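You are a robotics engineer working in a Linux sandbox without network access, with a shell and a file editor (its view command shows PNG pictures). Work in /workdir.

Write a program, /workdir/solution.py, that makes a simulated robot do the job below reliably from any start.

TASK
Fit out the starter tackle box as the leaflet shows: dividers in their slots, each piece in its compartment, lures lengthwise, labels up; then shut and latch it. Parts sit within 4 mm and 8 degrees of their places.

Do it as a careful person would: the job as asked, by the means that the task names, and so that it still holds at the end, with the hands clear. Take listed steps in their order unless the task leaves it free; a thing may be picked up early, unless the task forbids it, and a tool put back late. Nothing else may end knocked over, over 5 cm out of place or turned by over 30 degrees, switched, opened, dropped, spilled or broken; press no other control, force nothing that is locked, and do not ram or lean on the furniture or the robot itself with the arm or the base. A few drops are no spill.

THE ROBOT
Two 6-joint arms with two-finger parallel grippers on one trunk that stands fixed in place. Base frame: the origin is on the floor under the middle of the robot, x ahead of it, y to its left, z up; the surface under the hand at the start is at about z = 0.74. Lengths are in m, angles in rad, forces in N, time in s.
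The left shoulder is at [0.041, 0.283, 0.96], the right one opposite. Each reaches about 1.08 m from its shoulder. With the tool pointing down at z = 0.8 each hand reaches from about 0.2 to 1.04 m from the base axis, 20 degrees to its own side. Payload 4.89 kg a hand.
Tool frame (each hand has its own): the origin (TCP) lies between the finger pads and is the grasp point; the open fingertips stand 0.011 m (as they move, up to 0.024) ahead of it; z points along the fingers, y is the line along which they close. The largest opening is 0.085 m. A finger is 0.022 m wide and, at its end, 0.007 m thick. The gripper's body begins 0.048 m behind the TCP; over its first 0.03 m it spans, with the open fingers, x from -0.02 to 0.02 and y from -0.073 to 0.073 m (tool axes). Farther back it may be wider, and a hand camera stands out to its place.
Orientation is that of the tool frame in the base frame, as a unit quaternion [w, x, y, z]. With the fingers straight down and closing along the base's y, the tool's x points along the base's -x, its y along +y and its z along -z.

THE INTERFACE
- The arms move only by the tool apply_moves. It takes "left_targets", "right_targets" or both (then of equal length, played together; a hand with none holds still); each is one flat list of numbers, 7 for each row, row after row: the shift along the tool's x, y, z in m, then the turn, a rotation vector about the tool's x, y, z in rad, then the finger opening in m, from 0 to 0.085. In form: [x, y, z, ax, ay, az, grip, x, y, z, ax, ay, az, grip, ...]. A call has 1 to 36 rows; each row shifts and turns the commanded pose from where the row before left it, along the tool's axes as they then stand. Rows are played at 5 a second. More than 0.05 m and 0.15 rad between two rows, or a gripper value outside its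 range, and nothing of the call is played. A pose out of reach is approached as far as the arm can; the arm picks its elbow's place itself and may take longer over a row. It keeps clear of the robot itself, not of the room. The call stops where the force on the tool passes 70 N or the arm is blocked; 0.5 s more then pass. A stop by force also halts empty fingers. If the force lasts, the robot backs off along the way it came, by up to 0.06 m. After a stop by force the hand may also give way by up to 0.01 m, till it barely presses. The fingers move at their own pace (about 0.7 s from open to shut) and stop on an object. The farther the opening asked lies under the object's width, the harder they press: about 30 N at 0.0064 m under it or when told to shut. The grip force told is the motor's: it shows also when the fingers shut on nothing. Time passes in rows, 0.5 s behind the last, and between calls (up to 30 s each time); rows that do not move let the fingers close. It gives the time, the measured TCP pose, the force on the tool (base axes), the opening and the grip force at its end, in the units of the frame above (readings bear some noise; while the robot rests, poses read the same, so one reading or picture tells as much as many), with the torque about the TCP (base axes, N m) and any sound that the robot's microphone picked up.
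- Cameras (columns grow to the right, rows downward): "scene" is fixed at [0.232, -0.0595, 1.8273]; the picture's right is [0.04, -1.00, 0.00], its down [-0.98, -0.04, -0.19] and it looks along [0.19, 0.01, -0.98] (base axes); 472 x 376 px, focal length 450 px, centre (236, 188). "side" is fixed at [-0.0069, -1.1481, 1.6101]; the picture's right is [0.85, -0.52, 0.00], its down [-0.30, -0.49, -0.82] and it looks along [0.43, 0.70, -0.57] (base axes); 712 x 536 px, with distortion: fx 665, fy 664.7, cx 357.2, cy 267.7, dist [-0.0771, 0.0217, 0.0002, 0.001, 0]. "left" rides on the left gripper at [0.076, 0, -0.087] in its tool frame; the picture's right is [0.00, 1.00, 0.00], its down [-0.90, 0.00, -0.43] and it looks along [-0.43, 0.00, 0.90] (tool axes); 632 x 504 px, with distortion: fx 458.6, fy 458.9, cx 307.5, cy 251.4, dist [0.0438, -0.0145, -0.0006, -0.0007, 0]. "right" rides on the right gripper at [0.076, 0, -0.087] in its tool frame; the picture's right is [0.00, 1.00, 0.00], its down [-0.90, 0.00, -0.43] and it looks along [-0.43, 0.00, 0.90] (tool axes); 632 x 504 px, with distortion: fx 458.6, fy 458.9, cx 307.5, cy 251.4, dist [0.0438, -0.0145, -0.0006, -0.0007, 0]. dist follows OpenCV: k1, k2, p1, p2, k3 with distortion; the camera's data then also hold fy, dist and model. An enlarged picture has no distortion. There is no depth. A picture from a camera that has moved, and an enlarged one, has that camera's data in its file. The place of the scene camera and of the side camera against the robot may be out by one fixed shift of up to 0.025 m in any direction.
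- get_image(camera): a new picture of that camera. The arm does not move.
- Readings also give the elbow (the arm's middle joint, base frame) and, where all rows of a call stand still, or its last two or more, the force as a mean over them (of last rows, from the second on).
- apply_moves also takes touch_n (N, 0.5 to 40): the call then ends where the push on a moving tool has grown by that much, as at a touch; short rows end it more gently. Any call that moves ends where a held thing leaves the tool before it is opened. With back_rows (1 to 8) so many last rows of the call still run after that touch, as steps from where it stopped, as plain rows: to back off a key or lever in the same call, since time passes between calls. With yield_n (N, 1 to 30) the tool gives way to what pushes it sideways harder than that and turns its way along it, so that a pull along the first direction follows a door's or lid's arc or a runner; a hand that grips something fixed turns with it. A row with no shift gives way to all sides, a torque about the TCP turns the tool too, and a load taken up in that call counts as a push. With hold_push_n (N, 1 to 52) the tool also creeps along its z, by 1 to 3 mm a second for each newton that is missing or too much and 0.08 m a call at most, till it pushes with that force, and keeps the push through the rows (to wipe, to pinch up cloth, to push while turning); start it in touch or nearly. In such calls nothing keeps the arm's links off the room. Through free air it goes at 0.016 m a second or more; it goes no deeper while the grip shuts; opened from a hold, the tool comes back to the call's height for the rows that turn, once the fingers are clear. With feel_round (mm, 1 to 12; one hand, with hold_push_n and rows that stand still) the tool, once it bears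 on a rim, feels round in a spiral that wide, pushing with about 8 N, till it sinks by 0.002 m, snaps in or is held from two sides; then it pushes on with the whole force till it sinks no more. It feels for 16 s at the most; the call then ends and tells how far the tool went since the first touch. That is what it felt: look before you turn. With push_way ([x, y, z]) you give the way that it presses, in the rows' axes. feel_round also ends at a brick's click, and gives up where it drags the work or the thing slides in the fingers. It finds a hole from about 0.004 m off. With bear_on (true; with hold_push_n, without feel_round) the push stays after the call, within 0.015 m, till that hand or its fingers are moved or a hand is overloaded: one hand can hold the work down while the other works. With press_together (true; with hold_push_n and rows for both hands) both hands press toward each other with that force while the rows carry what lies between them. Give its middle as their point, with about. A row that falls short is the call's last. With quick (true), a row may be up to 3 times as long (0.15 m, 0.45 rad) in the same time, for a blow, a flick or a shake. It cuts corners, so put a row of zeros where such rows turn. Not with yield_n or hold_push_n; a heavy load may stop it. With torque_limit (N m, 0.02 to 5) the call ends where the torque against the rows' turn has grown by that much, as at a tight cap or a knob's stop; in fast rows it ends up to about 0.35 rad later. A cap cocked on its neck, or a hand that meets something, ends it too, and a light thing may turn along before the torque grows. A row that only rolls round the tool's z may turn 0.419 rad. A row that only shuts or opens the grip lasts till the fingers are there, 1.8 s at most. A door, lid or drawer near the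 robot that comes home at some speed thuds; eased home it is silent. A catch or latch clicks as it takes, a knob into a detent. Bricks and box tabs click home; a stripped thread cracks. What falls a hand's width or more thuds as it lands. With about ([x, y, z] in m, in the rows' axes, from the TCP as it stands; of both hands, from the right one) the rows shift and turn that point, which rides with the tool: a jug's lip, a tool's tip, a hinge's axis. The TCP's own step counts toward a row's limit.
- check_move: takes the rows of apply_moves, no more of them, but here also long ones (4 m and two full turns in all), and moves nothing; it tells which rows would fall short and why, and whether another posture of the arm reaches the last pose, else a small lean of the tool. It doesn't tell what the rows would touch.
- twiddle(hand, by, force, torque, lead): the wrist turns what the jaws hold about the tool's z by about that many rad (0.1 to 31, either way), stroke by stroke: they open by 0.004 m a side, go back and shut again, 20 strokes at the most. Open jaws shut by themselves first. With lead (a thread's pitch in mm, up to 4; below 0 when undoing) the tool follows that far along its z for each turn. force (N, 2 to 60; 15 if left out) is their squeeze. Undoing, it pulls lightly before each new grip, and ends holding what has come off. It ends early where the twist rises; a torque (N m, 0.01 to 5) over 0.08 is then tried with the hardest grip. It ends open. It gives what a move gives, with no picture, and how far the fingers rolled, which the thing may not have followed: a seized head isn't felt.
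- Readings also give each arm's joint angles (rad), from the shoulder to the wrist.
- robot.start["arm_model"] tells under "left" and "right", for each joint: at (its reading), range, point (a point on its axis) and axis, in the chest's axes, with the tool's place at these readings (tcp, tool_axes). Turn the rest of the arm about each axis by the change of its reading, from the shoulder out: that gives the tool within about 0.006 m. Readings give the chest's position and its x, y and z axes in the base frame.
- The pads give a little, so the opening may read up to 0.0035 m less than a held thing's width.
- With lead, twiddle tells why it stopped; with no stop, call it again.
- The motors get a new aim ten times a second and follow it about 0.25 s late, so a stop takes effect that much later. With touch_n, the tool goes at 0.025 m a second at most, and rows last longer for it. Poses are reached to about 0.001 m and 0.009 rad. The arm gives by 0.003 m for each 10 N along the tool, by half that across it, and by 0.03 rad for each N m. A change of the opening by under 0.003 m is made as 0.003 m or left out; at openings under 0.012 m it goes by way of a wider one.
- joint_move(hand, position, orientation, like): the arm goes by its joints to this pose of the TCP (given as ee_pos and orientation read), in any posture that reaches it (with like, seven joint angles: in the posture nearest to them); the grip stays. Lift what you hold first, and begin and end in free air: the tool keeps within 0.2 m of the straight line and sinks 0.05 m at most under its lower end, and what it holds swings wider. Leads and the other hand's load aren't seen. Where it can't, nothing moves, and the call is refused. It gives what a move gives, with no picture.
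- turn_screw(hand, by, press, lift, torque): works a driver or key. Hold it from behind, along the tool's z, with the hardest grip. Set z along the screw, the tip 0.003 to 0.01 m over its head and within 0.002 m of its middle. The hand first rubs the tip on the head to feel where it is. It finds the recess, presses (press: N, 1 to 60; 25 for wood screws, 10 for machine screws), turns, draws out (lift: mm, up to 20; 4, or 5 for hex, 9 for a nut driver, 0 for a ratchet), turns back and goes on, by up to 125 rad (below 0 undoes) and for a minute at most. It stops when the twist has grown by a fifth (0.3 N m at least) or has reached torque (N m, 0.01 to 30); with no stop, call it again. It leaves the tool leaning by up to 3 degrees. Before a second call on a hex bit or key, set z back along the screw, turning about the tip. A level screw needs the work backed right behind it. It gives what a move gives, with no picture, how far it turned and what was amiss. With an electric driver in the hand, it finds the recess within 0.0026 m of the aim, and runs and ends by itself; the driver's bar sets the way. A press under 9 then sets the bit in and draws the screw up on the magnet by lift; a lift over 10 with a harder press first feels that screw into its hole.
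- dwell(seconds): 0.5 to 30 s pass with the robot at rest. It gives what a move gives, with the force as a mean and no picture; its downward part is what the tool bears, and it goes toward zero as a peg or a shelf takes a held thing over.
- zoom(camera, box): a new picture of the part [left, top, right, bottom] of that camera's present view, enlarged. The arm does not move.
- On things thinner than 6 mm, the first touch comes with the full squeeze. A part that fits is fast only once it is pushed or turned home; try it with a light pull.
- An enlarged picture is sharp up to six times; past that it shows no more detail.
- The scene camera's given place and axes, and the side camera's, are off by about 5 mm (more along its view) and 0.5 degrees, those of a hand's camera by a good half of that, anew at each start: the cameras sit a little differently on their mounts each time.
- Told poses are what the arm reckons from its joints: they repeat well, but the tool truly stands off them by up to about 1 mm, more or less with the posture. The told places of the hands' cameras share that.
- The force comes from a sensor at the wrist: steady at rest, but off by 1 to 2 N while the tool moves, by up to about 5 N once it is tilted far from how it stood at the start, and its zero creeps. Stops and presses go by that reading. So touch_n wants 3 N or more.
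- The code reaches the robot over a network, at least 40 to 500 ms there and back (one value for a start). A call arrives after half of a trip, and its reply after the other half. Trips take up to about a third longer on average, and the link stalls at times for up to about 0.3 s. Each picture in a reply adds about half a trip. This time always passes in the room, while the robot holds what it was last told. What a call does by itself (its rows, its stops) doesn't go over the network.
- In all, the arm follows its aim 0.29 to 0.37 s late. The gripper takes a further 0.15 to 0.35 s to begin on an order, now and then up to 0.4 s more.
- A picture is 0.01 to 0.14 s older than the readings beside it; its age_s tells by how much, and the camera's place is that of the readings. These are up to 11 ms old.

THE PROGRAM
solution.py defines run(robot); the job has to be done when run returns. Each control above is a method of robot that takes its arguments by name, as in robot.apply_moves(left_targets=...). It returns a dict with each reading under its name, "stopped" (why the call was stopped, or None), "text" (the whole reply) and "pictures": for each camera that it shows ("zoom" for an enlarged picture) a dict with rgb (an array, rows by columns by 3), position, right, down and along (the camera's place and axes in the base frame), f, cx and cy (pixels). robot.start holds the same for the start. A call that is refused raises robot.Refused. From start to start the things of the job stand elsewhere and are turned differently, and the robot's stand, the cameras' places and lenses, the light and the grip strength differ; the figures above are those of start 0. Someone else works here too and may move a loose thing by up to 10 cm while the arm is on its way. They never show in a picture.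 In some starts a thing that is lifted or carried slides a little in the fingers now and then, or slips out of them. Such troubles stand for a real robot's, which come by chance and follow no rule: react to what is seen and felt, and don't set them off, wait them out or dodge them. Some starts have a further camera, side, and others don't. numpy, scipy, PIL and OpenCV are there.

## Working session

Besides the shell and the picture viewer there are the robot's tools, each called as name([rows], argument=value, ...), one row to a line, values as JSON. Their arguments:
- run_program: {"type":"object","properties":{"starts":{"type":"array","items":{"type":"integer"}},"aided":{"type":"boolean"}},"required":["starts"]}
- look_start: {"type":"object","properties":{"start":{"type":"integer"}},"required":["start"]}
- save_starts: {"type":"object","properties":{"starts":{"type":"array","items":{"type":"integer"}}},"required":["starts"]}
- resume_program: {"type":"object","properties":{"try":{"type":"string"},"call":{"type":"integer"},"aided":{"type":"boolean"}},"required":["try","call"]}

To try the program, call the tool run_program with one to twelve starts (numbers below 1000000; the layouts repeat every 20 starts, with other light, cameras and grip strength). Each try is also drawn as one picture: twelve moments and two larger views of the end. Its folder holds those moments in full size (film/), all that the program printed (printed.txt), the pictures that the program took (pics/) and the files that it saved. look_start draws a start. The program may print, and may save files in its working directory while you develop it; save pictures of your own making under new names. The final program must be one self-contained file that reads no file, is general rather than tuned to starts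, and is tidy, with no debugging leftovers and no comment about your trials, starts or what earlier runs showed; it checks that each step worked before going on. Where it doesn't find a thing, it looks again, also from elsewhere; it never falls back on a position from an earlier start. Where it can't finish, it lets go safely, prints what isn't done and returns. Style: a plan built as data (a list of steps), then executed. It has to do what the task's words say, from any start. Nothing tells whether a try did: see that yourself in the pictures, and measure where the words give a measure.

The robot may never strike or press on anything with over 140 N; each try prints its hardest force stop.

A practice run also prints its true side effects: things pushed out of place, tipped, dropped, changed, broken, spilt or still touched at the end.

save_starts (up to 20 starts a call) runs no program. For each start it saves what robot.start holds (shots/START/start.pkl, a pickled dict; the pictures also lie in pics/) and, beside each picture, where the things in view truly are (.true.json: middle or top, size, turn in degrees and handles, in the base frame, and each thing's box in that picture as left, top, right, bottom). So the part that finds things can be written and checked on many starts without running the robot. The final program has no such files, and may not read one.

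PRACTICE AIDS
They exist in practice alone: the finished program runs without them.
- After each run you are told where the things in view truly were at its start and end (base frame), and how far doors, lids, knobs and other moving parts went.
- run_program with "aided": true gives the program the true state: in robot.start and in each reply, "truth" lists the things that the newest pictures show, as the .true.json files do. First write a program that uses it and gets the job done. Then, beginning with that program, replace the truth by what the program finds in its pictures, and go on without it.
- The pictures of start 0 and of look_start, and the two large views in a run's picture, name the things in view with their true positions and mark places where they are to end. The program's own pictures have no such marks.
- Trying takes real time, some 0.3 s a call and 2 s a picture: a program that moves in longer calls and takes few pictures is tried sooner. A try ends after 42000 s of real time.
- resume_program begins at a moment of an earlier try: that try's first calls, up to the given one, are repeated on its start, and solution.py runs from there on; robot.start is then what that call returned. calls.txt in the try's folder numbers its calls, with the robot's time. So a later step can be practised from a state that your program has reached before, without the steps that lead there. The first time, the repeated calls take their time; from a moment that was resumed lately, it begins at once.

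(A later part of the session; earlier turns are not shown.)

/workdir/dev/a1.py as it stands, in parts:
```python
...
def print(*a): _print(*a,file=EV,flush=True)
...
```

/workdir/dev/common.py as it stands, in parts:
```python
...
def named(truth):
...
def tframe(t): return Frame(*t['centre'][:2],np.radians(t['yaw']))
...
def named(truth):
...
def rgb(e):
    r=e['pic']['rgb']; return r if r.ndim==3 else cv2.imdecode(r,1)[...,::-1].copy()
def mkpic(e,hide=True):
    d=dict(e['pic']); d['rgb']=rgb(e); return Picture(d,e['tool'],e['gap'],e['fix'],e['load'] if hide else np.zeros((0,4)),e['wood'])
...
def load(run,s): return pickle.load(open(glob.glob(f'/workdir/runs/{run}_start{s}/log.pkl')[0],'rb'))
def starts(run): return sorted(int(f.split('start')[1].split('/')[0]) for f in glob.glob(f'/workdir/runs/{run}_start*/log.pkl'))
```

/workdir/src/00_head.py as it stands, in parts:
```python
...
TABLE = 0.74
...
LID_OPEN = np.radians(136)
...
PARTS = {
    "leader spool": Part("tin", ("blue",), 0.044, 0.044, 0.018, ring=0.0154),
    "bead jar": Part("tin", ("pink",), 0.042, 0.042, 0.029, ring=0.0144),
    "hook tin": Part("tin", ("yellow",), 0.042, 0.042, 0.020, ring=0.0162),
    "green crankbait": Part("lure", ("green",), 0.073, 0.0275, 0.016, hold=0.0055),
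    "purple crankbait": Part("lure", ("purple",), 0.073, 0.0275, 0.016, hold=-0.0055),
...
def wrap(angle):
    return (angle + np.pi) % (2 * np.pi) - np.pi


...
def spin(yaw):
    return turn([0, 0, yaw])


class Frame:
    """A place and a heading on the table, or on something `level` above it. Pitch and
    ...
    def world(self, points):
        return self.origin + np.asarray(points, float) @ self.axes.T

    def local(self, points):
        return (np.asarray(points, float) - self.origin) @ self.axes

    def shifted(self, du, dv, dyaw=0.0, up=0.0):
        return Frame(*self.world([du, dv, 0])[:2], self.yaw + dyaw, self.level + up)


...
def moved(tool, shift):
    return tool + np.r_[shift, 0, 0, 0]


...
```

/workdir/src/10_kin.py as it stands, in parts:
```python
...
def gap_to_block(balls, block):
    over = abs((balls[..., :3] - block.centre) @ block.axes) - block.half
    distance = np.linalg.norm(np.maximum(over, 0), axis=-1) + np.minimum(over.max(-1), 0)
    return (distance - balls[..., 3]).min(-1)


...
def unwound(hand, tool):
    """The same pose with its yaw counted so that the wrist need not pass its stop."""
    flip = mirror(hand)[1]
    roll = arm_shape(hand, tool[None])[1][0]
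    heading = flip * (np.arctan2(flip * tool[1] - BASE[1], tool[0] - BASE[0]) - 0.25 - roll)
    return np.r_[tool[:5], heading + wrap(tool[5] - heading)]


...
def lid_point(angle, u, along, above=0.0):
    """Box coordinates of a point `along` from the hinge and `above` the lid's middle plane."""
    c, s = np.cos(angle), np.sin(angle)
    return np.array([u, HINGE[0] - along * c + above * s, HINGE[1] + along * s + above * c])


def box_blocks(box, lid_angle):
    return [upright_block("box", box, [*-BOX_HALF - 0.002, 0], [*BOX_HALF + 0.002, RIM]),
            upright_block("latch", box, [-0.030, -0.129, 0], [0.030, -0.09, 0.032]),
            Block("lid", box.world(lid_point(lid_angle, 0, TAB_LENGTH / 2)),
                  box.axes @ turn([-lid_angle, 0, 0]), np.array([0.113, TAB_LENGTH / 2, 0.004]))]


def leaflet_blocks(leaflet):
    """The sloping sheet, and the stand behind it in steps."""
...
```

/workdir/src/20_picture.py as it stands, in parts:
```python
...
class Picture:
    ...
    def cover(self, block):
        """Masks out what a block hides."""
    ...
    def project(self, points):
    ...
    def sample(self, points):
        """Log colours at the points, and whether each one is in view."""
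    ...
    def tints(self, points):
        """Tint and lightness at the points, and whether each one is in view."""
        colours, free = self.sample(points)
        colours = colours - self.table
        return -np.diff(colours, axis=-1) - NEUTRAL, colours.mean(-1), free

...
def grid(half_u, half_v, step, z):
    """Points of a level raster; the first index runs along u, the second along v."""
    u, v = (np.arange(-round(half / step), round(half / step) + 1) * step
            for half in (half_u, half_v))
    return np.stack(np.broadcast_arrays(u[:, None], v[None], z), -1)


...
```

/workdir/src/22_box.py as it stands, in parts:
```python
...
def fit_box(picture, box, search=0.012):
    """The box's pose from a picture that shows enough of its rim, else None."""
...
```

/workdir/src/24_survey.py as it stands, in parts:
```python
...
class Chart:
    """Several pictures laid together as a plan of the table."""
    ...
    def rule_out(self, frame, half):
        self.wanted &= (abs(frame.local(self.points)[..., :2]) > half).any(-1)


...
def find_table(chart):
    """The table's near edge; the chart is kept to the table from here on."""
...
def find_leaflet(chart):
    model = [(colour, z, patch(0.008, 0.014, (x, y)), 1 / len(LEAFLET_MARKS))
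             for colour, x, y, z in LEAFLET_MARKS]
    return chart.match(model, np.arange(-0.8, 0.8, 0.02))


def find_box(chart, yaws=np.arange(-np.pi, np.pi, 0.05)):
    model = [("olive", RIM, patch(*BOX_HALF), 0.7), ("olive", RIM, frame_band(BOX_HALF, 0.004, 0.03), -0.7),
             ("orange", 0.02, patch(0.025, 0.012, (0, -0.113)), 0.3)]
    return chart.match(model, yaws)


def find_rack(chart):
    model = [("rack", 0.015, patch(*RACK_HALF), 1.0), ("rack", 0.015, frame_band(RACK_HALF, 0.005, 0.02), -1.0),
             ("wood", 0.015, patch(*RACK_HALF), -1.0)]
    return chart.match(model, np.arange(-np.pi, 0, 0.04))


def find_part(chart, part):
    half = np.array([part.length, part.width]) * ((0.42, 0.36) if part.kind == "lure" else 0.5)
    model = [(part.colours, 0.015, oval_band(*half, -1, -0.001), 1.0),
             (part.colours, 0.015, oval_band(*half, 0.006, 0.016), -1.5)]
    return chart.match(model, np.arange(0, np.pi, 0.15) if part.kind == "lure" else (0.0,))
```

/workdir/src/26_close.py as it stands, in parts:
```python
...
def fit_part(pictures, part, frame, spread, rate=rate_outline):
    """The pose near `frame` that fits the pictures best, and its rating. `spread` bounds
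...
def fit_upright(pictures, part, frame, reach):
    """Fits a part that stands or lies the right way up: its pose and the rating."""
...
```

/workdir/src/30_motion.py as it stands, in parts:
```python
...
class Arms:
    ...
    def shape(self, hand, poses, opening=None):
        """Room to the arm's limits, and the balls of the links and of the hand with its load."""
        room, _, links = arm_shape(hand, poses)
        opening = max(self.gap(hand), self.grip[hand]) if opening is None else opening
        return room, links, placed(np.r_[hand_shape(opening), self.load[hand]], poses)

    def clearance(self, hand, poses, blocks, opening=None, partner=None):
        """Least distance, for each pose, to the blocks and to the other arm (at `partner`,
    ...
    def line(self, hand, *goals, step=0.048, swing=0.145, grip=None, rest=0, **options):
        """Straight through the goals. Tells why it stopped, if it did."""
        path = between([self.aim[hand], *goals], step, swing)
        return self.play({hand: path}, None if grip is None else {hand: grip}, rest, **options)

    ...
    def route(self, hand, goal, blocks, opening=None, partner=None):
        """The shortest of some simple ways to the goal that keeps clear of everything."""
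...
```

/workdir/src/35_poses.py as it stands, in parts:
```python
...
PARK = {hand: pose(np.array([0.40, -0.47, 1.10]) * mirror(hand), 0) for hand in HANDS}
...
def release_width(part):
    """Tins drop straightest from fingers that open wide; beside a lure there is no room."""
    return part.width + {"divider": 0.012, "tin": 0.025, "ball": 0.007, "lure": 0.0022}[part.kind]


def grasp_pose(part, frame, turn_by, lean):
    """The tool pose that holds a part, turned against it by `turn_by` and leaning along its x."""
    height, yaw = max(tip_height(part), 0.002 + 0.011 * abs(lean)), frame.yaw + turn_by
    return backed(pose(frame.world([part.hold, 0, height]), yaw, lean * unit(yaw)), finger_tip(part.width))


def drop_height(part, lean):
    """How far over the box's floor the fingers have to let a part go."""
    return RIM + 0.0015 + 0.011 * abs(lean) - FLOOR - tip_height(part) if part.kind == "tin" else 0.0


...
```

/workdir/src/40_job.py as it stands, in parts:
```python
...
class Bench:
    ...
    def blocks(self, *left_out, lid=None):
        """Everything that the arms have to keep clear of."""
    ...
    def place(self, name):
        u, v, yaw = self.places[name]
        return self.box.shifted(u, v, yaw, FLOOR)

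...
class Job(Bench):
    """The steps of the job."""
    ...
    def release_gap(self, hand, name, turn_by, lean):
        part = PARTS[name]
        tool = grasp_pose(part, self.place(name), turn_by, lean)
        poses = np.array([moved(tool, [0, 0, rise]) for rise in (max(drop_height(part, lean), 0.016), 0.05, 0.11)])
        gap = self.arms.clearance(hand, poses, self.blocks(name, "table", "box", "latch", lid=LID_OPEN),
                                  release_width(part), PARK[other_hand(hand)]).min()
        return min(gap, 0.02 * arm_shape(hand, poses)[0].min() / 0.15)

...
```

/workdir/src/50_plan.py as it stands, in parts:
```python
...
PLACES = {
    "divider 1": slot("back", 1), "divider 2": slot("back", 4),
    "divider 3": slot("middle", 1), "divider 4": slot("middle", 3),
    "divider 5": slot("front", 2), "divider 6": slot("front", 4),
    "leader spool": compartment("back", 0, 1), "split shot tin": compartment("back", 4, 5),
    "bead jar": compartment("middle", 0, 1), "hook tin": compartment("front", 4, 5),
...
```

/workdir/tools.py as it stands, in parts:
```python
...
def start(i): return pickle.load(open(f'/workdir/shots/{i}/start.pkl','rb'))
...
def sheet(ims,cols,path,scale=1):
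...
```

View /workdir/v/a.png

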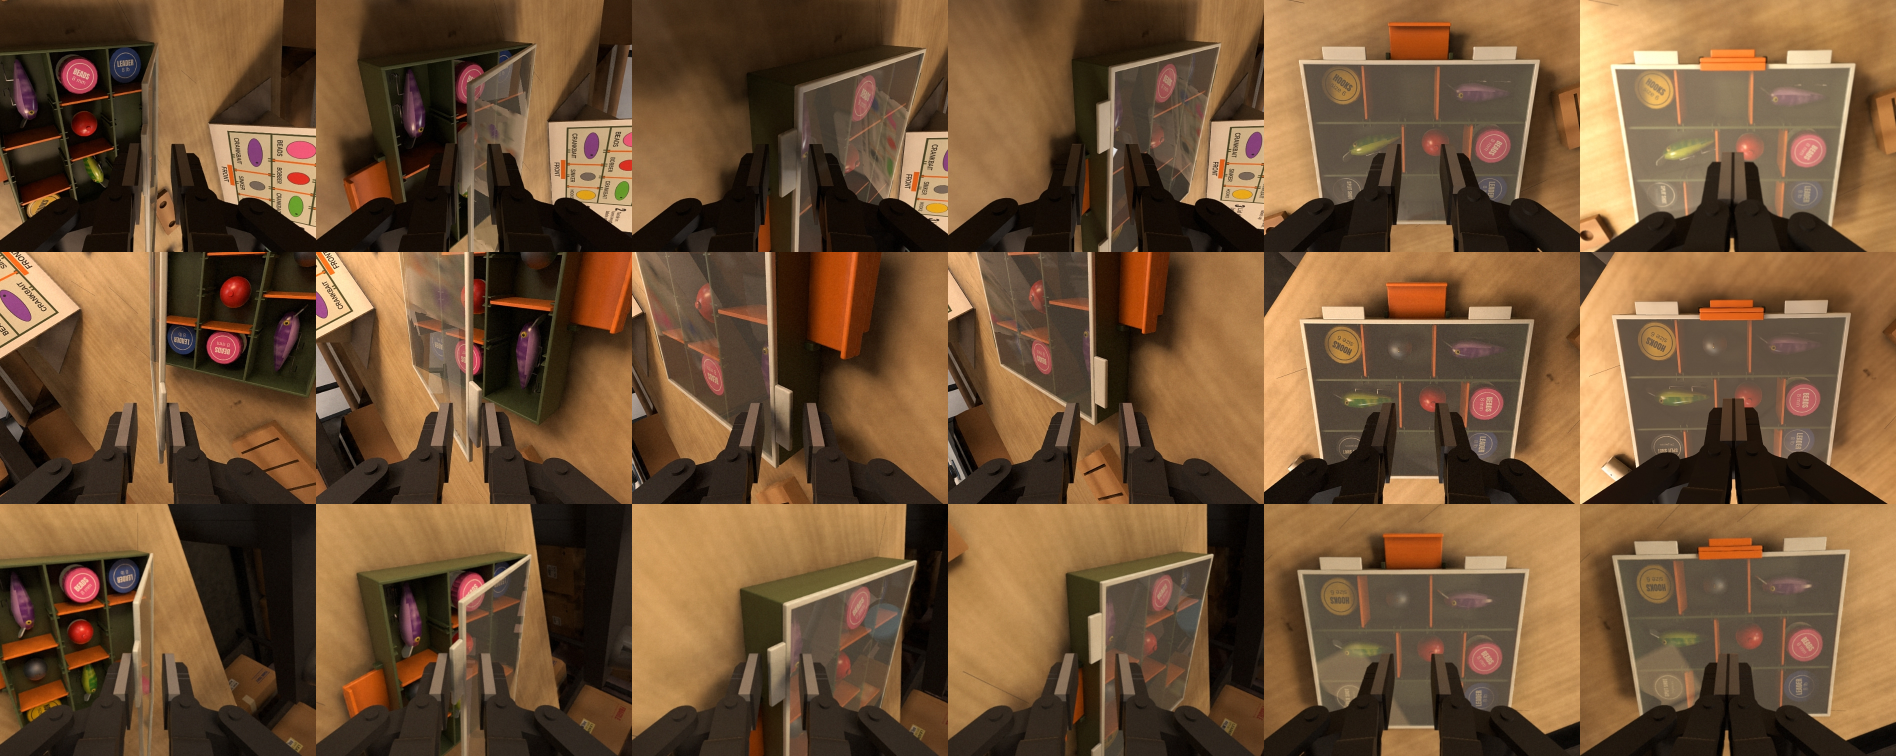

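```bash
cd /workdir && grep -h -E "MOVED|LOST" runs/020_*/events.txt | cut -c1-230; cat > dev/t_survey.py <<'E'
exec(open('/workdir/dev/common.py').read())
out=pickle.load(open('/workdir/dev/rooms.pkl','rb'))
for s in starts('020'):
    L=load('020',s); E=[e for e in L if e['name']=='survey_pictures'][:8]; P=[mkpic(e) for e in E]; T=named(E[0]['truth'])
    t=time.time(); chart=Chart(P,step=.004)
    table,half=find_table(chart)
    leaf,ls=find_leaflet(chart); box,bs=find_box(chart); B=tframe(T['box'])
    for p in P:
        for b in leaflet_blocks(leaf)+box_blocks(box,LID_OPEN)[1:]: p.cover(b._replace(half=b.half+.006))
    chart=Chart(P); chart.wanted=(abs(table.local(chart.points)[...,:2])<half-.01).all(-1)
    rack,rs=find_rack(chart); R=np.mean([T[f'divider {k}']['centre'][:2] for k in range(1,7)],0)
    print(s,'leaf %.2f'%ls,'box %.0f %.2f'%(np.linalg.norm(box.xy-B.xy)*1e3,bs),'rack %.0f %.0f %.2f'%(np.linalg.norm(rack.xy-R)*1e3,np.degrees(rack.yaw)-T['divider 1']['yaw'],rs),end=' | ')
    for n,part in list(PARTS.items())[:9]:
        f,sc=find_part(chart,part); e=np.linalg.norm(f.xy-T[n]['centre'][:2])*1e3
        u,v,_=B.local(tframe(T[n]).origin); x=''
        if part.kind=='lure' and sc>.3:
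            g,r=fit_upright([p for p in P if p.sample(f.origin[None])[1][0]],part,f,.012); x='(%.0f)'%np.degrees(wrap(g.yaw-tframe(T[n]).yaw))
        print('%s%.0f:%.1f%s'%('L' if abs(u)<.13 and 0<v<.26 else '',e,sc,x),end=' ')
        if sc>.3: chart.rule_out(f,[part.length/2+.01,part.width/2+.01])
    print('%.1fs'%(time.time()-t))
    out[s%20]=(table.xy[0]-half[0],(*leaf.xy,leaf.yaw))
pickle.dump(out,open('/workdir/dev/rooms.pkl','wb'))
E
python dev/t_survey.py
```

```text
BOX MOVED [-0. -0.]
  MOVED sinker 0.07902531240052138
  MOVED leader spool 0.07558438992278765
  MOVED leader spool 0.06753517601961213
LOST divider 2 {'name': 'divider', 'centre': [0.73, 0.246, 0.763], 'size': [0.002, 0.057, 0.035], 'yaw': -103.0, 'tilt': 0, 'foot_top_z': [0.745, 0.78]}
  MOVED leader spool 0.08792041856133309
LOST split shot tin {'name': 'split shot tin', 'centre': [0.608, 0.309, 0.75], 'size': [0.042, 0.042, 0.02], 'yaw': -11.0, 'tilt': 0, 'foot_top_z': [0.74, 0.76]}
LOST divider 2 {'name': 'divider', 'centre': [0.511, 0.222, 0.757], 'size': [0.002, 0.057, 0.035], 'yaw': 91.0, 'tilt': 90, 'foot_top_z': [0.756, 0.758]}
100 leaf 0.99 box 6 0.83 rack 2 -3 0.65 | 1:0.9 1:0.9 3:1.0 9:0.8(-0) 2:0.7(-1) 2:0.8 5:0.8(1) 6:1.0 8:0.6 9.6s
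102 leaf 0.83 box 4 0.91 rack 4 -3 0.64 | 3:0.9 3:0.7 3:0.9 13:0.8(-0) 5:0.8(-0) 4:0.7 12:0.9(-0) L8:0.6 6:0.6 9.2s
103 leaf 0.83 box 2 0.85 rack 6 1 0.74 | 4:0.9 5:0.9 2:1.0 5:0.7(1) 6:0.8(0) 3:0.7 9:0.9(1) 2:0.9 1:0.6 9.2s
104 leaf 1.00 box 1 0.87 rack 4 -1 0.61 | 3:0.9 2:0.9 3:0.8 5:0.7(2) 6:0.7(0) 4:0.7 10:0.9(1) 4:1.0 3:0.6 9.0s
105 leaf 0.83 box 6 0.92 rack 4 1 0.76 | 3:0.9 1:1.0 2:0.9 1:0.8(-0) 3:0.9(0) 4:0.7 12:0.9(0) 4:0.9 7:0.8 9.2s
106 leaf 1.00 box 3 0.90 rack 1 -1 0.71 | 2:0.9 L1:0.6 3:1.0 4:0.8(-0) 4:0.9(-1) 1:0.7 6:0.9(-0) 3:0.9 2:0.6 8.9s
107 leaf 0.81 box 1 0.87 rack 3 2 0.63 | 3:0.9 2:0.9 3:1.0 5:0.7(0) 1:0.8(-0) 2:0.8 9:0.9(-0) 6:0.9 3:0.5 9.1s
108 leaf 1.00 box 4 0.81 rack 6 -1 0.63 | 6:0.9 4:1.0 8:1.0 16:0.8(3) 8:0.8(0) 9:0.8 5:0.7(-1) 3:0.6 7:0.7 8.7s
109 leaf 0.97 box 7 0.84 rack 1 0 0.60 | 4:0.9 4:0.9 4:1.0 5:0.7(0) 8:0.8(2) 5:0.7 16:0.9(-0) 8:1.0 8:0.6 8.5s
110 leaf 0.92 box 4 0.85 rack 5 -1 0.67 | 1:0.8 6:0.9 5:1.0 4:0.8(-1) 6:0.8(-0) 4:0.8 L19:0.5(1) 6:0.9 L6:0.7 8.3s
111 leaf 0.23 box 4 0.84 rack 7 -1 0.84 | 4:0.9 6:0.8 6:0.9 5:0.7(-0) 7:0.8(0) 4:0.8 12:0.8(-1) 1:0.8 3:0.5 8.3s
112 leaf 1.00 box 3 0.83 rack 3 -0 0.63 | 4:0.9 6:0.9 2:1.0 4:0.7(-1) 3:0.8(1) 3:0.8 15:0.9(1) 2:0.9 L2:0.7 8.2s
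```

```bash
cd /workdir && cat > dev/t_put.py <<'E'
exec(open('/workdir/dev/common.py').read())
import collections
np.set_printoptions(precision=1)
C=collections.defaultdict(list); H=collections.defaultdict(list); rng=np.random.default_rng(0)
for s in starts('020')[::2]:
    cnt=collections.Counter()
    for e in load('020',s):
        n=e['part']
        if e['name'] not in('put','check') or n not in PARTS: continue
        k=cnt[n,e['name']]; cnt[n,e['name']]+=1
        if k>1: continue
        T=named(e['truth']); B=tframe(T['box']); p=mkpic(e); part=PARTS[n]
        b=fit_box(p,B.shifted(*rng.uniform(-.002,.002,2),rng.uniform(-.01,.01)),.005)
        C[part.kind,e['name'],k].append([np.nan]*3 if b is None else [*B.local(b.origin)[:2]*1e3,np.degrees(b.yaw-B.yaw)])
        if e['name']=='put' and part.kind in('lure','ball'):
            t=T[n]; f=Frame(*t['centre'][:2],np.radians(t['yaw']),t['centre'][2]-TABLE-part.height/2)
            p=mkpic(e,False); g=f.shifted(*rng.uniform(-.004,.004,2),rng.uniform(-.05,.05))
            r,sc=fit_part([p],part,g,[.008,.008,0,0,0,.15*(part.kind=='lure')]); d=(r.origin-f.origin)@spin(e['tool'][5])*1e3
            H[n,k].append([d[0],d[1],np.degrees(wrap(r.yaw-f.yaw)),sc*10])
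for k in sorted(C):
    a=np.array(C[k]); print(k,len(a),'none',np.isnan(a[:,0]).sum(),'sd',np.nanstd(a,0),'max',np.nanmax(abs(a),0))
for k in sorted(H):
    a=np.array(H[k]); print(k,len(a),a.mean(0),a.std(0),abs(a).max(0),a[:,3].min().round(1))
E
python dev/t_put.py 2>&1 | grep -v Warn
```

```text
('ball', 'check', 0) 9 none 0 sd [0.9 0.7 0.3] max [2.1 1.4 0.7]
('ball', 'put', 0) 9 none 0 sd [1.  0.7 0.3] max [2.3 1.4 0.7]
('ball', 'put', 1) 9 none 1 sd [0.9 0.5 0.3] max [2.1 1.3 0.7]
('divider', 'check', 0) 36 none 0 sd [0.6 0.5 0.6] max [1.4 1.3 1.4]
('divider', 'put', 0) 36 none 0 sd [0.6 0.5 0.5] max [2.2 0.9 1.4]
('divider', 'put', 1) 36 none 1 sd [0.7 0.5 0.5] max [2.2 1.  1.4]
('lure', 'check', 0) 10 none 0 sd [1.1 0.6 0.3] max [2.2 1.1 0.8]
('lure', 'put', 0) 10 none 0 sd [1.  0.7 0.3] max [2.1 1.2 0.7]
('lure', 'put', 1) 10 none 7 sd [0.9 0.6 0.3] max [1.1 1.  0.6]
('tin', 'check', 0) 20 none 0 sd [0.7 0.8 0.6] max [1.8 1.7 1.2]
('tin', 'put', 0) 20 none 0 sd [0.7 0.8 0.6] max [1.8 1.9 1.3]
('tin', 'put', 1) 20 none 4 sd [0.6 0.9 0.7] max [1.5 1.8 1.3]
('bobber', 0) 5 [-1.7  0.7  0.5  5.7] [0.8 0.6 1.6 0.8] [2.5 1.5 2.6 7.1] 4.9
('bobber', 1) 5 [-0.1  1.   0.4  4.6] [4.2 4.8 0.9 1.4] [8.  9.4 1.6 7. ] 2.8
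('green crankbait', 0) 5 [-0.6 -0.9 -1.   7.4] [1.9 0.6 0.7 0.7] [3.5 1.6 1.9 8.5] 6.5
('green crankbait', 1) 5 [-0.9 -1.   0.   7.5] [1.9 1.1 0.7 0.5] [2.9 2.4 1.2 8.5] 7.1
('purple crankbait', 0) 5 [ 0.8 -0.2  0.2  8.5] [1.  1.  0.9 0.4] [2.  1.6 1.6 9.2] 8.0
('purple crankbait', 1) 5 [ 0.8 -0.1 -0.   8.2] [1.3 1.2 1.1 0.5] [2.9 1.8 1.9 8.9] 7.6
('sinker', 0) 4 [ 1.2 -1.3  0.6  5.4] [0.5 1.9 1.7 1. ] [1.9 4.5 2.8 7. ] 4.6
('sinker', 1) 4 [ 1.7 -1.1  0.7  5.3] [1.  0.9 0.9 0.8] [3.  2.  1.5 6.4] 4.4
```

```bash
cd /workdir && cat > v/s.py <<'E'
exec(open('/workdir/dev/common.py').read())
L=load('020',111)
E=[e for e in L if e['name']=='survey_pictures'][:8]
tools.sheet([rgb(e) for e in E]+[cv2.resize(tools.start(i)['pictures']['scene']['rgb'],(632,504)) for i in (11,13,14,15)],4,'/workdir/v/a.png',.6)
P=[mkpic(e) for e in E]; ch=Chart(P,step=.004); f,s=find_leaflet(ch); print(f.xy,f.yaw,s)
E
python v/s.py
```

```text
[ 0.91 -0.33] 0.0400000000000007 0.23263025283813477
```

View /workdir/v/a.png

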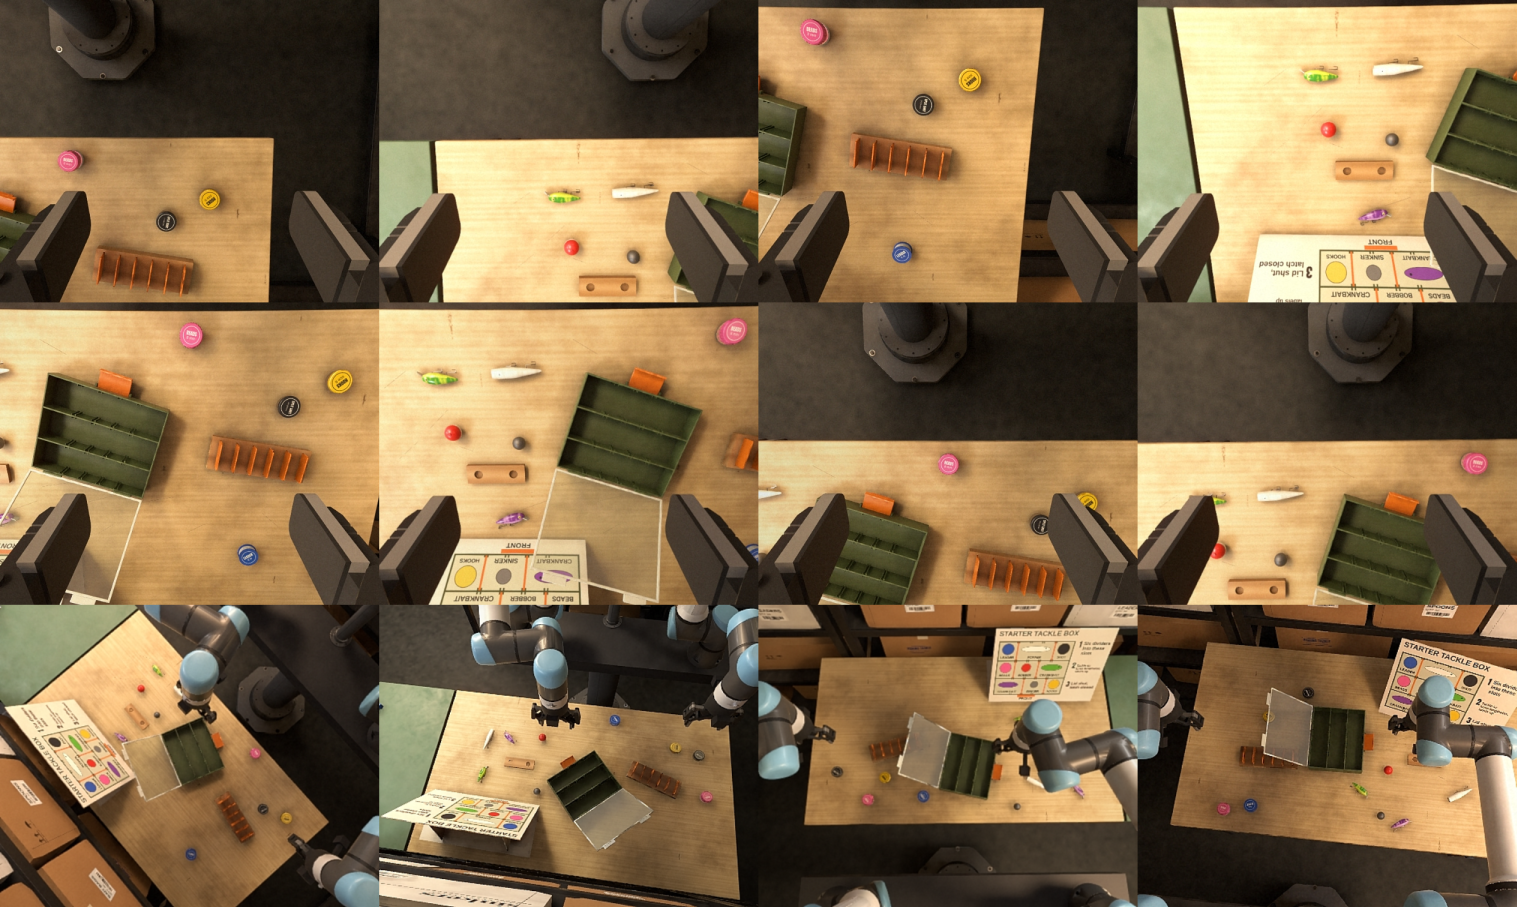

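```bash
cd /workdir && cat > v/s.py <<'E'
exec(open('/workdir/dev/common.py').read())
print({k:round(v[0],2) for k,v in pickle.load(open('dev/rooms.pkl','rb')).items()})
ims=[]
for s in (103,109):
    L=load('020',s)
    for e in [e for e in L if e['name']=='shut_view']:
        p=mkpic(e); B=tframe(named(e['truth'])['box'])
        G=grid(.13,.135,.0005,.044); px=p.project(B.world(G.transpose(1,0,2)[::-1])).astype(np.float32)
        im=cv2.remap(rgb(e),px,None,cv2.INTER_LINEAR)
        for v in (-.093,-.106,.093): cv2.line(im,(0,int(270-v*2000)),(60,int(270-v*2000)),(0,255,255),1)
        for u in (-.1125,.1125,.07,-.07): cv2.line(im,(int(260+u*2000),510),(int(260+u*2000),540),(0,255,255),1)
        ims.append(im)
tools.sheet(ims[:3],3,'/workdir/v/a.png',1)
# open lid: free fit of the frame
from scipy.optimize import minimize
for s in (103,104,105,107,109,111):
    L=load('020',s); E=[e for e in L if e['name']=='survey_pictures'][:8]; fx={e['hand']:e['fix'] for e in L}
    for e in E: e['fix']=fx[e['hand']]
    P=[mkpic(e) for e in E]; B=Frame(*[e for e in L if e['name']=='locate'][0]['box'])
    def white(p,pts):
        t,l,f=p.tints(B.world(pts)); return l-np.linalg.norm(t,axis=-1),f
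    def sc(v,z):
        u=np.r_[np.linspace(-.105,-.095,3),np.linspace(-.04,.04,9),np.linspace(.095,.105,3)]; tot=0
        for p in P:
            pts=np.c_[u,u*0+v,u*0+z]; d=np.cross([1,0,0],pts.mean(0)-B.local(p.position)); d/=np.linalg.norm(d)
            a,f=white(p,pts); b=np.maximum(white(p,pts+d*.005)[0],white(p,pts-d*.005)[0]); tot+=(np.clip(a-b,-.3,.5)*f).sum()
        return tot
    R=[(sc(v,z),v,z) for v in np.arange(.215,.24,.001) for z in np.arange(.16,.185,.001)]
    print(s,np.round(max(R),4),'model',lid_point(LID_OPEN,0,.184).round(4))
E
python v/s.py
```

```text
{1: np.float64(0.24), 2: np.float64(0.39), 3: np.float64(0.39), 4: np.float64(0.25), 0: np.float64(0.24), 5: np.float64(0.39), 6: np.float64(0.29), 7: np.float64(0.39), 8: np.float64(0.29), 9: np.float64(0.34), 10: np.float64(0.33), 11: np.float64(0.43), 12: np.float64(0.24)}
103 [11.61  0.23  0.17] model [0.   0.23 0.17]
104 [21.44  0.23  0.17] model [0.   0.23 0.17]
105 [15.79  0.22  0.17] model [0.   0.23 0.17]
107 [9.01 0.23 0.17] model [0.   0.23 0.17]
109 [12.46  0.23  0.17] model [0.   0.23 0.17]
111 [6.98 0.23 0.17] model [0.   0.23 0.17]
```

View /workdir/v/a.png

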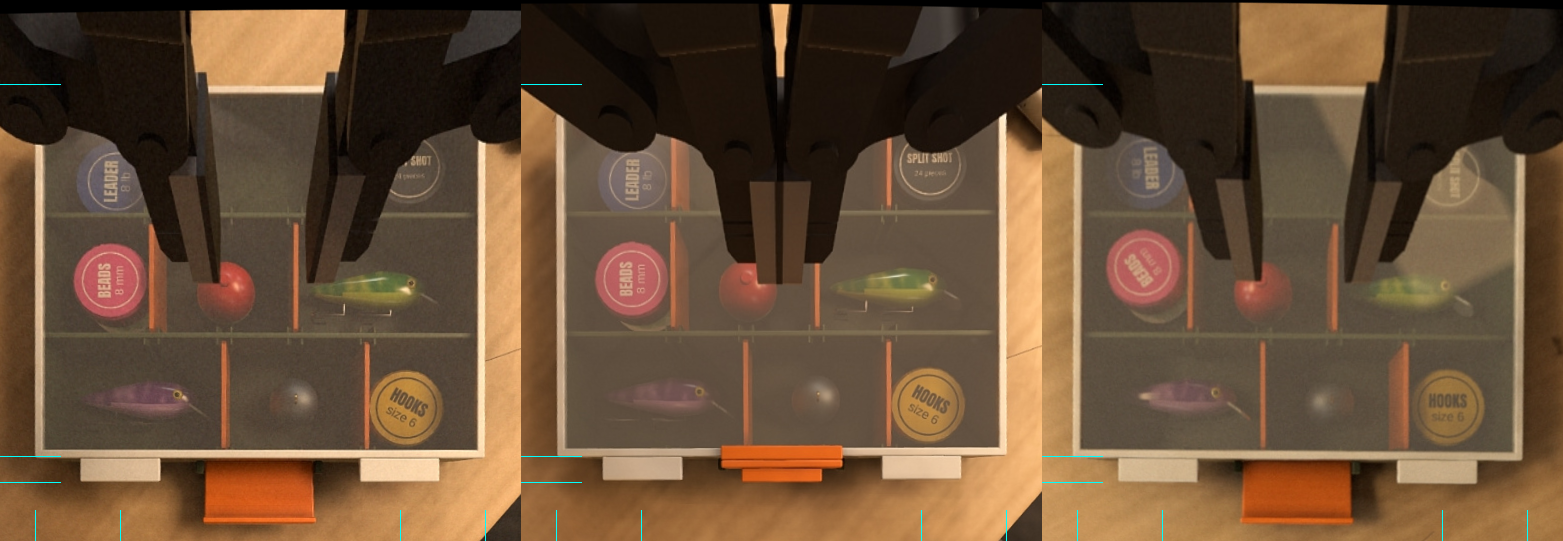

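```bash
cd /workdir && sed -i "s/print(s,np.round(max(R),4).*/print(s,np.array(max(R))*1000,lid_point(LID_OPEN,0,.184)*1000)/; s/^print({k.*//" v/s.py && python v/s.py; grep -h -i -E "lid|hinge" runs/020_start10[3-4]/printed.txt | head -5 | cut -c1-300; grep -B3 -A3 thud runs/020_start103/events.txt | tail -12 | cut -c1-160; grep -h -E "SHUT|latch" runs/020_start10[389]/events.txt; tail -32 runs/020_start109/calls.txt | cut -c1-150
```

```text
103 [11608.26   228.     172.  ] [  0.   225.36 169.82]
104 [21442.1   228.    173. ] [  0.   225.36 169.82]
105 [15790.65   223.     174.  ] [  0.   225.36 169.82]
107 [9006.04  225.    172.  ] [  0.   225.36 169.82]
109 [12458.79   225.     169.  ] [  0.   225.36 169.82]
111 [6975.51  232.    166.  ] [  0.   225.36 169.82]
  529 box 0.2 gap 24.9 sq 29 [ 0.2 -0.6  0.1]
  536 down (0, 0) [ 0.5 -1.5 -1.4  0.   0.  -4.1] [1.  0.3 0.1] gap 24.9 sq 29 [ 0.  -0.2  1.2]
RESULT sinker [ 1.  -0.7 17. ] yaw -91 tilt 0 boxerr [-0.  -0.8]
  560 heard: thud
SHUT err [-0.6 -1.1]
END {'leadl': [4.0, -2.0], 'beadr': [5.0, 0.0], 'hookn': [-3.0, -4.0], 'bobbr': [-0.0, -1.0], 'greet': [1.0, 0.0], 'purpt': [-0.0, -1.0], 'splin': [-1.0, 5.0], 
  STOP stopped in row 8 (left hand): the force on the tool changed by as much as was asked; the commanded pose now lies on the row's line, as far along as the t
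SHUT err [-0.6 -1.1]
  590 latch -0.5 True gap 0.0 sq 35 [-10.2  13.8   5.3]
SHUT err [0. 0.]
SHUT err [-15.8  -4.7]
  785 latch 0.8 True gap 0.0 sq 31 [-19.    5.7  22.7]
SHUT err [ 1.7 13.5]
SHUT err [-1.8 -1.1]
  713 latch -0.7 True gap 0.0 sq 19 [10.9 -6.7 14.1]
SHUT err [ 1.5 15.2]
440 663.4 s get_image
441 666.5 s apply_moves
442 666.7 s get_image
443 670.5 s apply_moves
444 670.7 s get_image
445 672.5 s apply_moves
446 672.8 s get_image
447 676.8 s apply_moves
448 676.9 s get_image
449 681.9 s apply_moves
450 685.5 s apply_moves
451 688.2 s apply_moves
452 691.4 s apply_moves
453 694.6 s apply_moves
454 697.4 s apply_moves
455 701.2 s apply_moves
456 702.5 s apply_moves
457 704.4 s apply_moves
458 705.6 s apply_moves
459 706.9 s apply_moves
460 708.2 s apply_moves
461 709.4 s apply_moves
462 710.7 s apply_moves
463 712.0 s apply_moves
464 713.2 s apply_moves
465 715.9 s apply_moves
466 717.2 s apply_moves
467 718.6 s apply_moves
468 722.1 s apply_moves
469 725.6 s apply_moves
470 725.8 s get_image
471 730.6 s apply_moves
```

```bash
cd /workdir && grep -B6 -m1 "no clear way" runs/020_start106/events.txt | cut -c1-150; cat > v/s.py <<'E'
exec(open('/workdir/dev/common.py').read())
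np.set_printoptions(precision=3)
rooms=pickle.load(open('dev/rooms.pkl','rb'))
L=load('020',106); e=L[-1]; print(e['name'],e['part'],e['hand'],e['tool'],e['lid'])
class R: start=tools.start(6)
T=named(e['truth']); j=Job(R); j.places=PLACES; j.arms.aim=dict(PARK); ed,l=rooms[6]
j.table=(Frame(ed+.345,0,0),np.array([.345,.6])); j.leaflet=Frame(*l); j.box=tframe(T['box']); print(j.box.xy,j.box.yaw)
h=e['hand']; n=e['part']; j.arms.aim[h]=e['tool']; j.arms.load[h]=e['load']; j.arms.grip[h]=.036; j.arms.gap=lambda h:.044
print('start',j.arms.clearance(h,e['tool'],j.blocks()))
for t in np.arange(12)*np.pi/6:
    g=unwound(h,moved(grasp_pose(PARTS[n],j.place(n),t,0),[0,0,.094])); w=j.arms.route(h,g,j.blocks()); print('%.1f %.3f'%(t,j.release_gap(h,n,t,0)),j.arms.clearance(h,g,j.blocks()),g[5].round(2),w and len(w))
E
python v/s.py; python dev/t_close.py | cut -c1-200
```

```text
  526 down (0, 0) [-0.   0.7 -2.5 -2.4 -3.2 -7. ] [ 0.6 -0.4 -0.7] gap 44.0 sq 29 [-0.5 -0.3  2.1]
RESULT leader spool [ 4.3 -2.5 13. ] yaw -5 tilt 0 boxerr [-0.4 -1.2]
split shot tin left lean 0.2 None
  550 allow [-0.8 -0.1  0.   1.6 -5.  -6.7] gap 58.8 sq 0 [ 0.5 -1.5 -0.5]
  554 gripped [-0.4 -0.2 -0.4  0.1 -1.7 -2.9] gap 41.7 sq 28 [ 0.  -1.  -0.1]
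  held split shot tin [-0.9 -0.8 25.9] tilt 1 gap 41.7
TROUBLE stow ['split shot tin'] no clear way for the left hand
held split shot tin left [ 0.322  0.1    0.846 -0.045 -0.189 -3.363] 2.3736477827122884
[ 0.517 -0.009] 0.29670597283903605
start [0.012]
0.0 -0.006 [0.041] 0.3 6
0.5 -0.005 [0.044] 0.82 6
1.0 0.000 [0.044] 1.34 6
1.6 0.000 [0.044] 1.87 6
2.1 0.003 [0.045] 2.39 6
2.6 -0.146 [-0.146] -3.37 None
3.1 -0.006 [0.042] -2.84 6
3.7 -0.005 [0.043] -2.32 6
4.2 0.003 [0.04] -1.8 6
4.7 0.005 [0.04] -1.27 6
5.2 0.003 [0.043] -0.75 6
5.8 -0.005 [0.041] -0.23 6
('bead ja', 'check', '')   10 mean [0.1 0.4 0. ] sd [0.3 0.4 0. ] max [0.4 0.9 0. ] score min [7.7 7.7] neg max [10.   0.1]
('bead ja', 'locate', '')  20 mean [ 0.4 -0.2  0. ] sd [0.6 0.5 0. ] max [1.9 1.3 0. ] score min [9.2 6.9] neg max [-0.   2.8]
('bobber', 'check', '')    10 mean [ 0.8 -0.3  0. ] sd [0.7 1.5 0. ] max [2.  3.3 0. ] score min [5.  9.4] neg max [3.1 0. ]
('bobber', 'locate', '')   20 mean [0.9 0.1 0. ] sd [1.2 0.5 0. ] max [2.5 1.2 0. ] score min [3.1 9. ] neg max [1.5 0. ]
('divider', 'check', 0)    35 mean [ 5.8  0.2 -0.4] sd [5.1 1.3 1.3] max [13.9  3.   4.7] score min [3.4 3.5] neg max [8.2 8.9]
('divider', 'locate', 0)   34 mean [ 0.6  0.4 -0.1] sd [1.3 0.8 0.8] max [2.6 1.9 2.4] score min [5.1 9.7] neg max [5.1 3.6]
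('divider', 'locate', 1)   34 mean [ 0.4 -0.2 -0.2] sd [0.6 0.7 0.6] max [1.8 1.4 2.2] score min [5.7 9. ] neg max [3.6 2.9]
('divider', 'locate', 2)   34 mean [ 2.2  0.3 -0.4] sd [1.2 0.6 0.8] max [3.9 1.4 2.6] score min [7.1 9.2] neg max [5.2 4.3]
('green c', 'check', '')   9 mean [ 0.3  0.1 -0.7] sd [1.9 0.9 2.1] max [3.5 2.2 3.3] score min [5.5 6. ] neg max [3.2 4.2]
('green c', 'locate', '')  20 mean [-0.3 -0.4 -0.2] sd [0.4 0.7 1. ] max [1.3 2.  1.8] score min [7.7 5.5] neg max [3.4 4.4]
('hook ti', 'check', '')   10 mean [ 0.1 -0.   0. ] sd [0.3 0.5 0. ] max [0.6 0.8 0. ] score min [8.5 7.7] neg max [0.2 3.1]
('hook ti', 'locate', '')  20 mean [ 0.3 -0.1  0. ] sd [0.4 0.4 0. ] max [1.  0.8 0. ] score min [8.2 5.1] neg max [0.7 3. ]
('leader ', 'check', '')   11 mean [0.3 0.3 0. ] sd [0.4 0.6 0. ] max [0.8 1.4 0. ] score min [8.8 6.3] neg max [0.3 1.2]
('leader ', 'locate', '')  30 mean [0.5 0.  0. ] sd [0.5 0.4 0. ] max [1.7 1.  0. ] score min [4.6 5.2] neg max [0.5 3.6]
('purple ', 'check', '')   10 mean [ 0.3 -0.1  0.5] sd [1.3 0.6 1.1] max [3.4 1.  2.1] score min [5.7 7.2] neg max [3.1 2.9]
('purple ', 'locate', '')  20 mean [0.5 0.1 0.3] sd [0.4 0.6 0.6] max [1.1 1.5 1.2] score min [8.4 8.2] neg max [3.3 3.4]
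('sinker', 'check', '')    9 mean [ 0.7 -0.6  0. ] sd [1.1 1.7 0. ] max [2.4 2.9 0. ] score min [4.1 7.2] neg max [2.4 0.6]
('sinker', 'locate', '')   19 mean [ 0.7 -0.2  0. ] sd [0.6 0.8 0. ] max [1.6 1.9 0. ] score min [3.5 3.7] neg max [ 3.8 10. ]
('split s', 'check', '')   10 mean [0.5 0.3 0. ] sd [0.3 0.7 0. ] max [1.1 1.4 0. ] score min [10.   6.7] neg max [0.2 0.4]
('split s', 'locate', '')  24 mean [0.5 0.2 0. ] sd [0.4 0.5 0. ] max [1.4 1.1 0. ] score min [8.4 3.4] neg max [0.6 3.1]
77.11595368385315
```

```bash
cd /workdir && cat >> v/s.py <<'E'
print('---')
for n,t in (('split shot tin',1.57),('popper',0)):
    part=PARTS[n]; tool=grasp_pose(part,j.place(n),t,0); poses=np.array([moved(tool,[0,0,r]) for r in (max(drop_height(part,0),.016),.05,.11)])
    room,links,tl=j.arms.shape(h,poses,release_width(part)); print(room)
    for b in j.blocks(): print(b.name,gap_to_block(np.concatenate([links,tl],1),b),end='; ')
    print()
    j.arms.load[h]=np.zeros((0,4)); print(j.release_gap(h,n,t,0))
E
python v/s.py | sed -n '/---/,$p'
```

```text
---
[0.65 0.65 0.65]
table [0.022 0.049 0.109]; shelf [0.332 0.332 0.332]; box [-0.018  0.009  0.069]; latch [0.126 0.137 0.159]; lid [0.    0.012 0.055]; leaflet [0.218 0.228 0.252]; leaflet [0.221 0.235 0.273]; leaflet [0.223 0.231 0.256]; leaflet [0.252 0.252 0.26 ]; leaflet [0.291 0.291 0.291]; 
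0.018457655478269122
[0.65 0.65 0.65]
table [0.023 0.057 0.117]; shelf [0.409 0.409 0.409]; box [-0.017  0.017  0.077]; latch [0.11  0.128 0.155]; lid [0.001 0.015 0.059]; leaflet [0.276 0.29  0.314]; leaflet [0.282 0.293 0.318]; leaflet [0.301 0.305 0.32 ]; leaflet [0.337 0.337 0.342]; leaflet [0.375 0.375 0.375]; 
0.0013562583380731024
```

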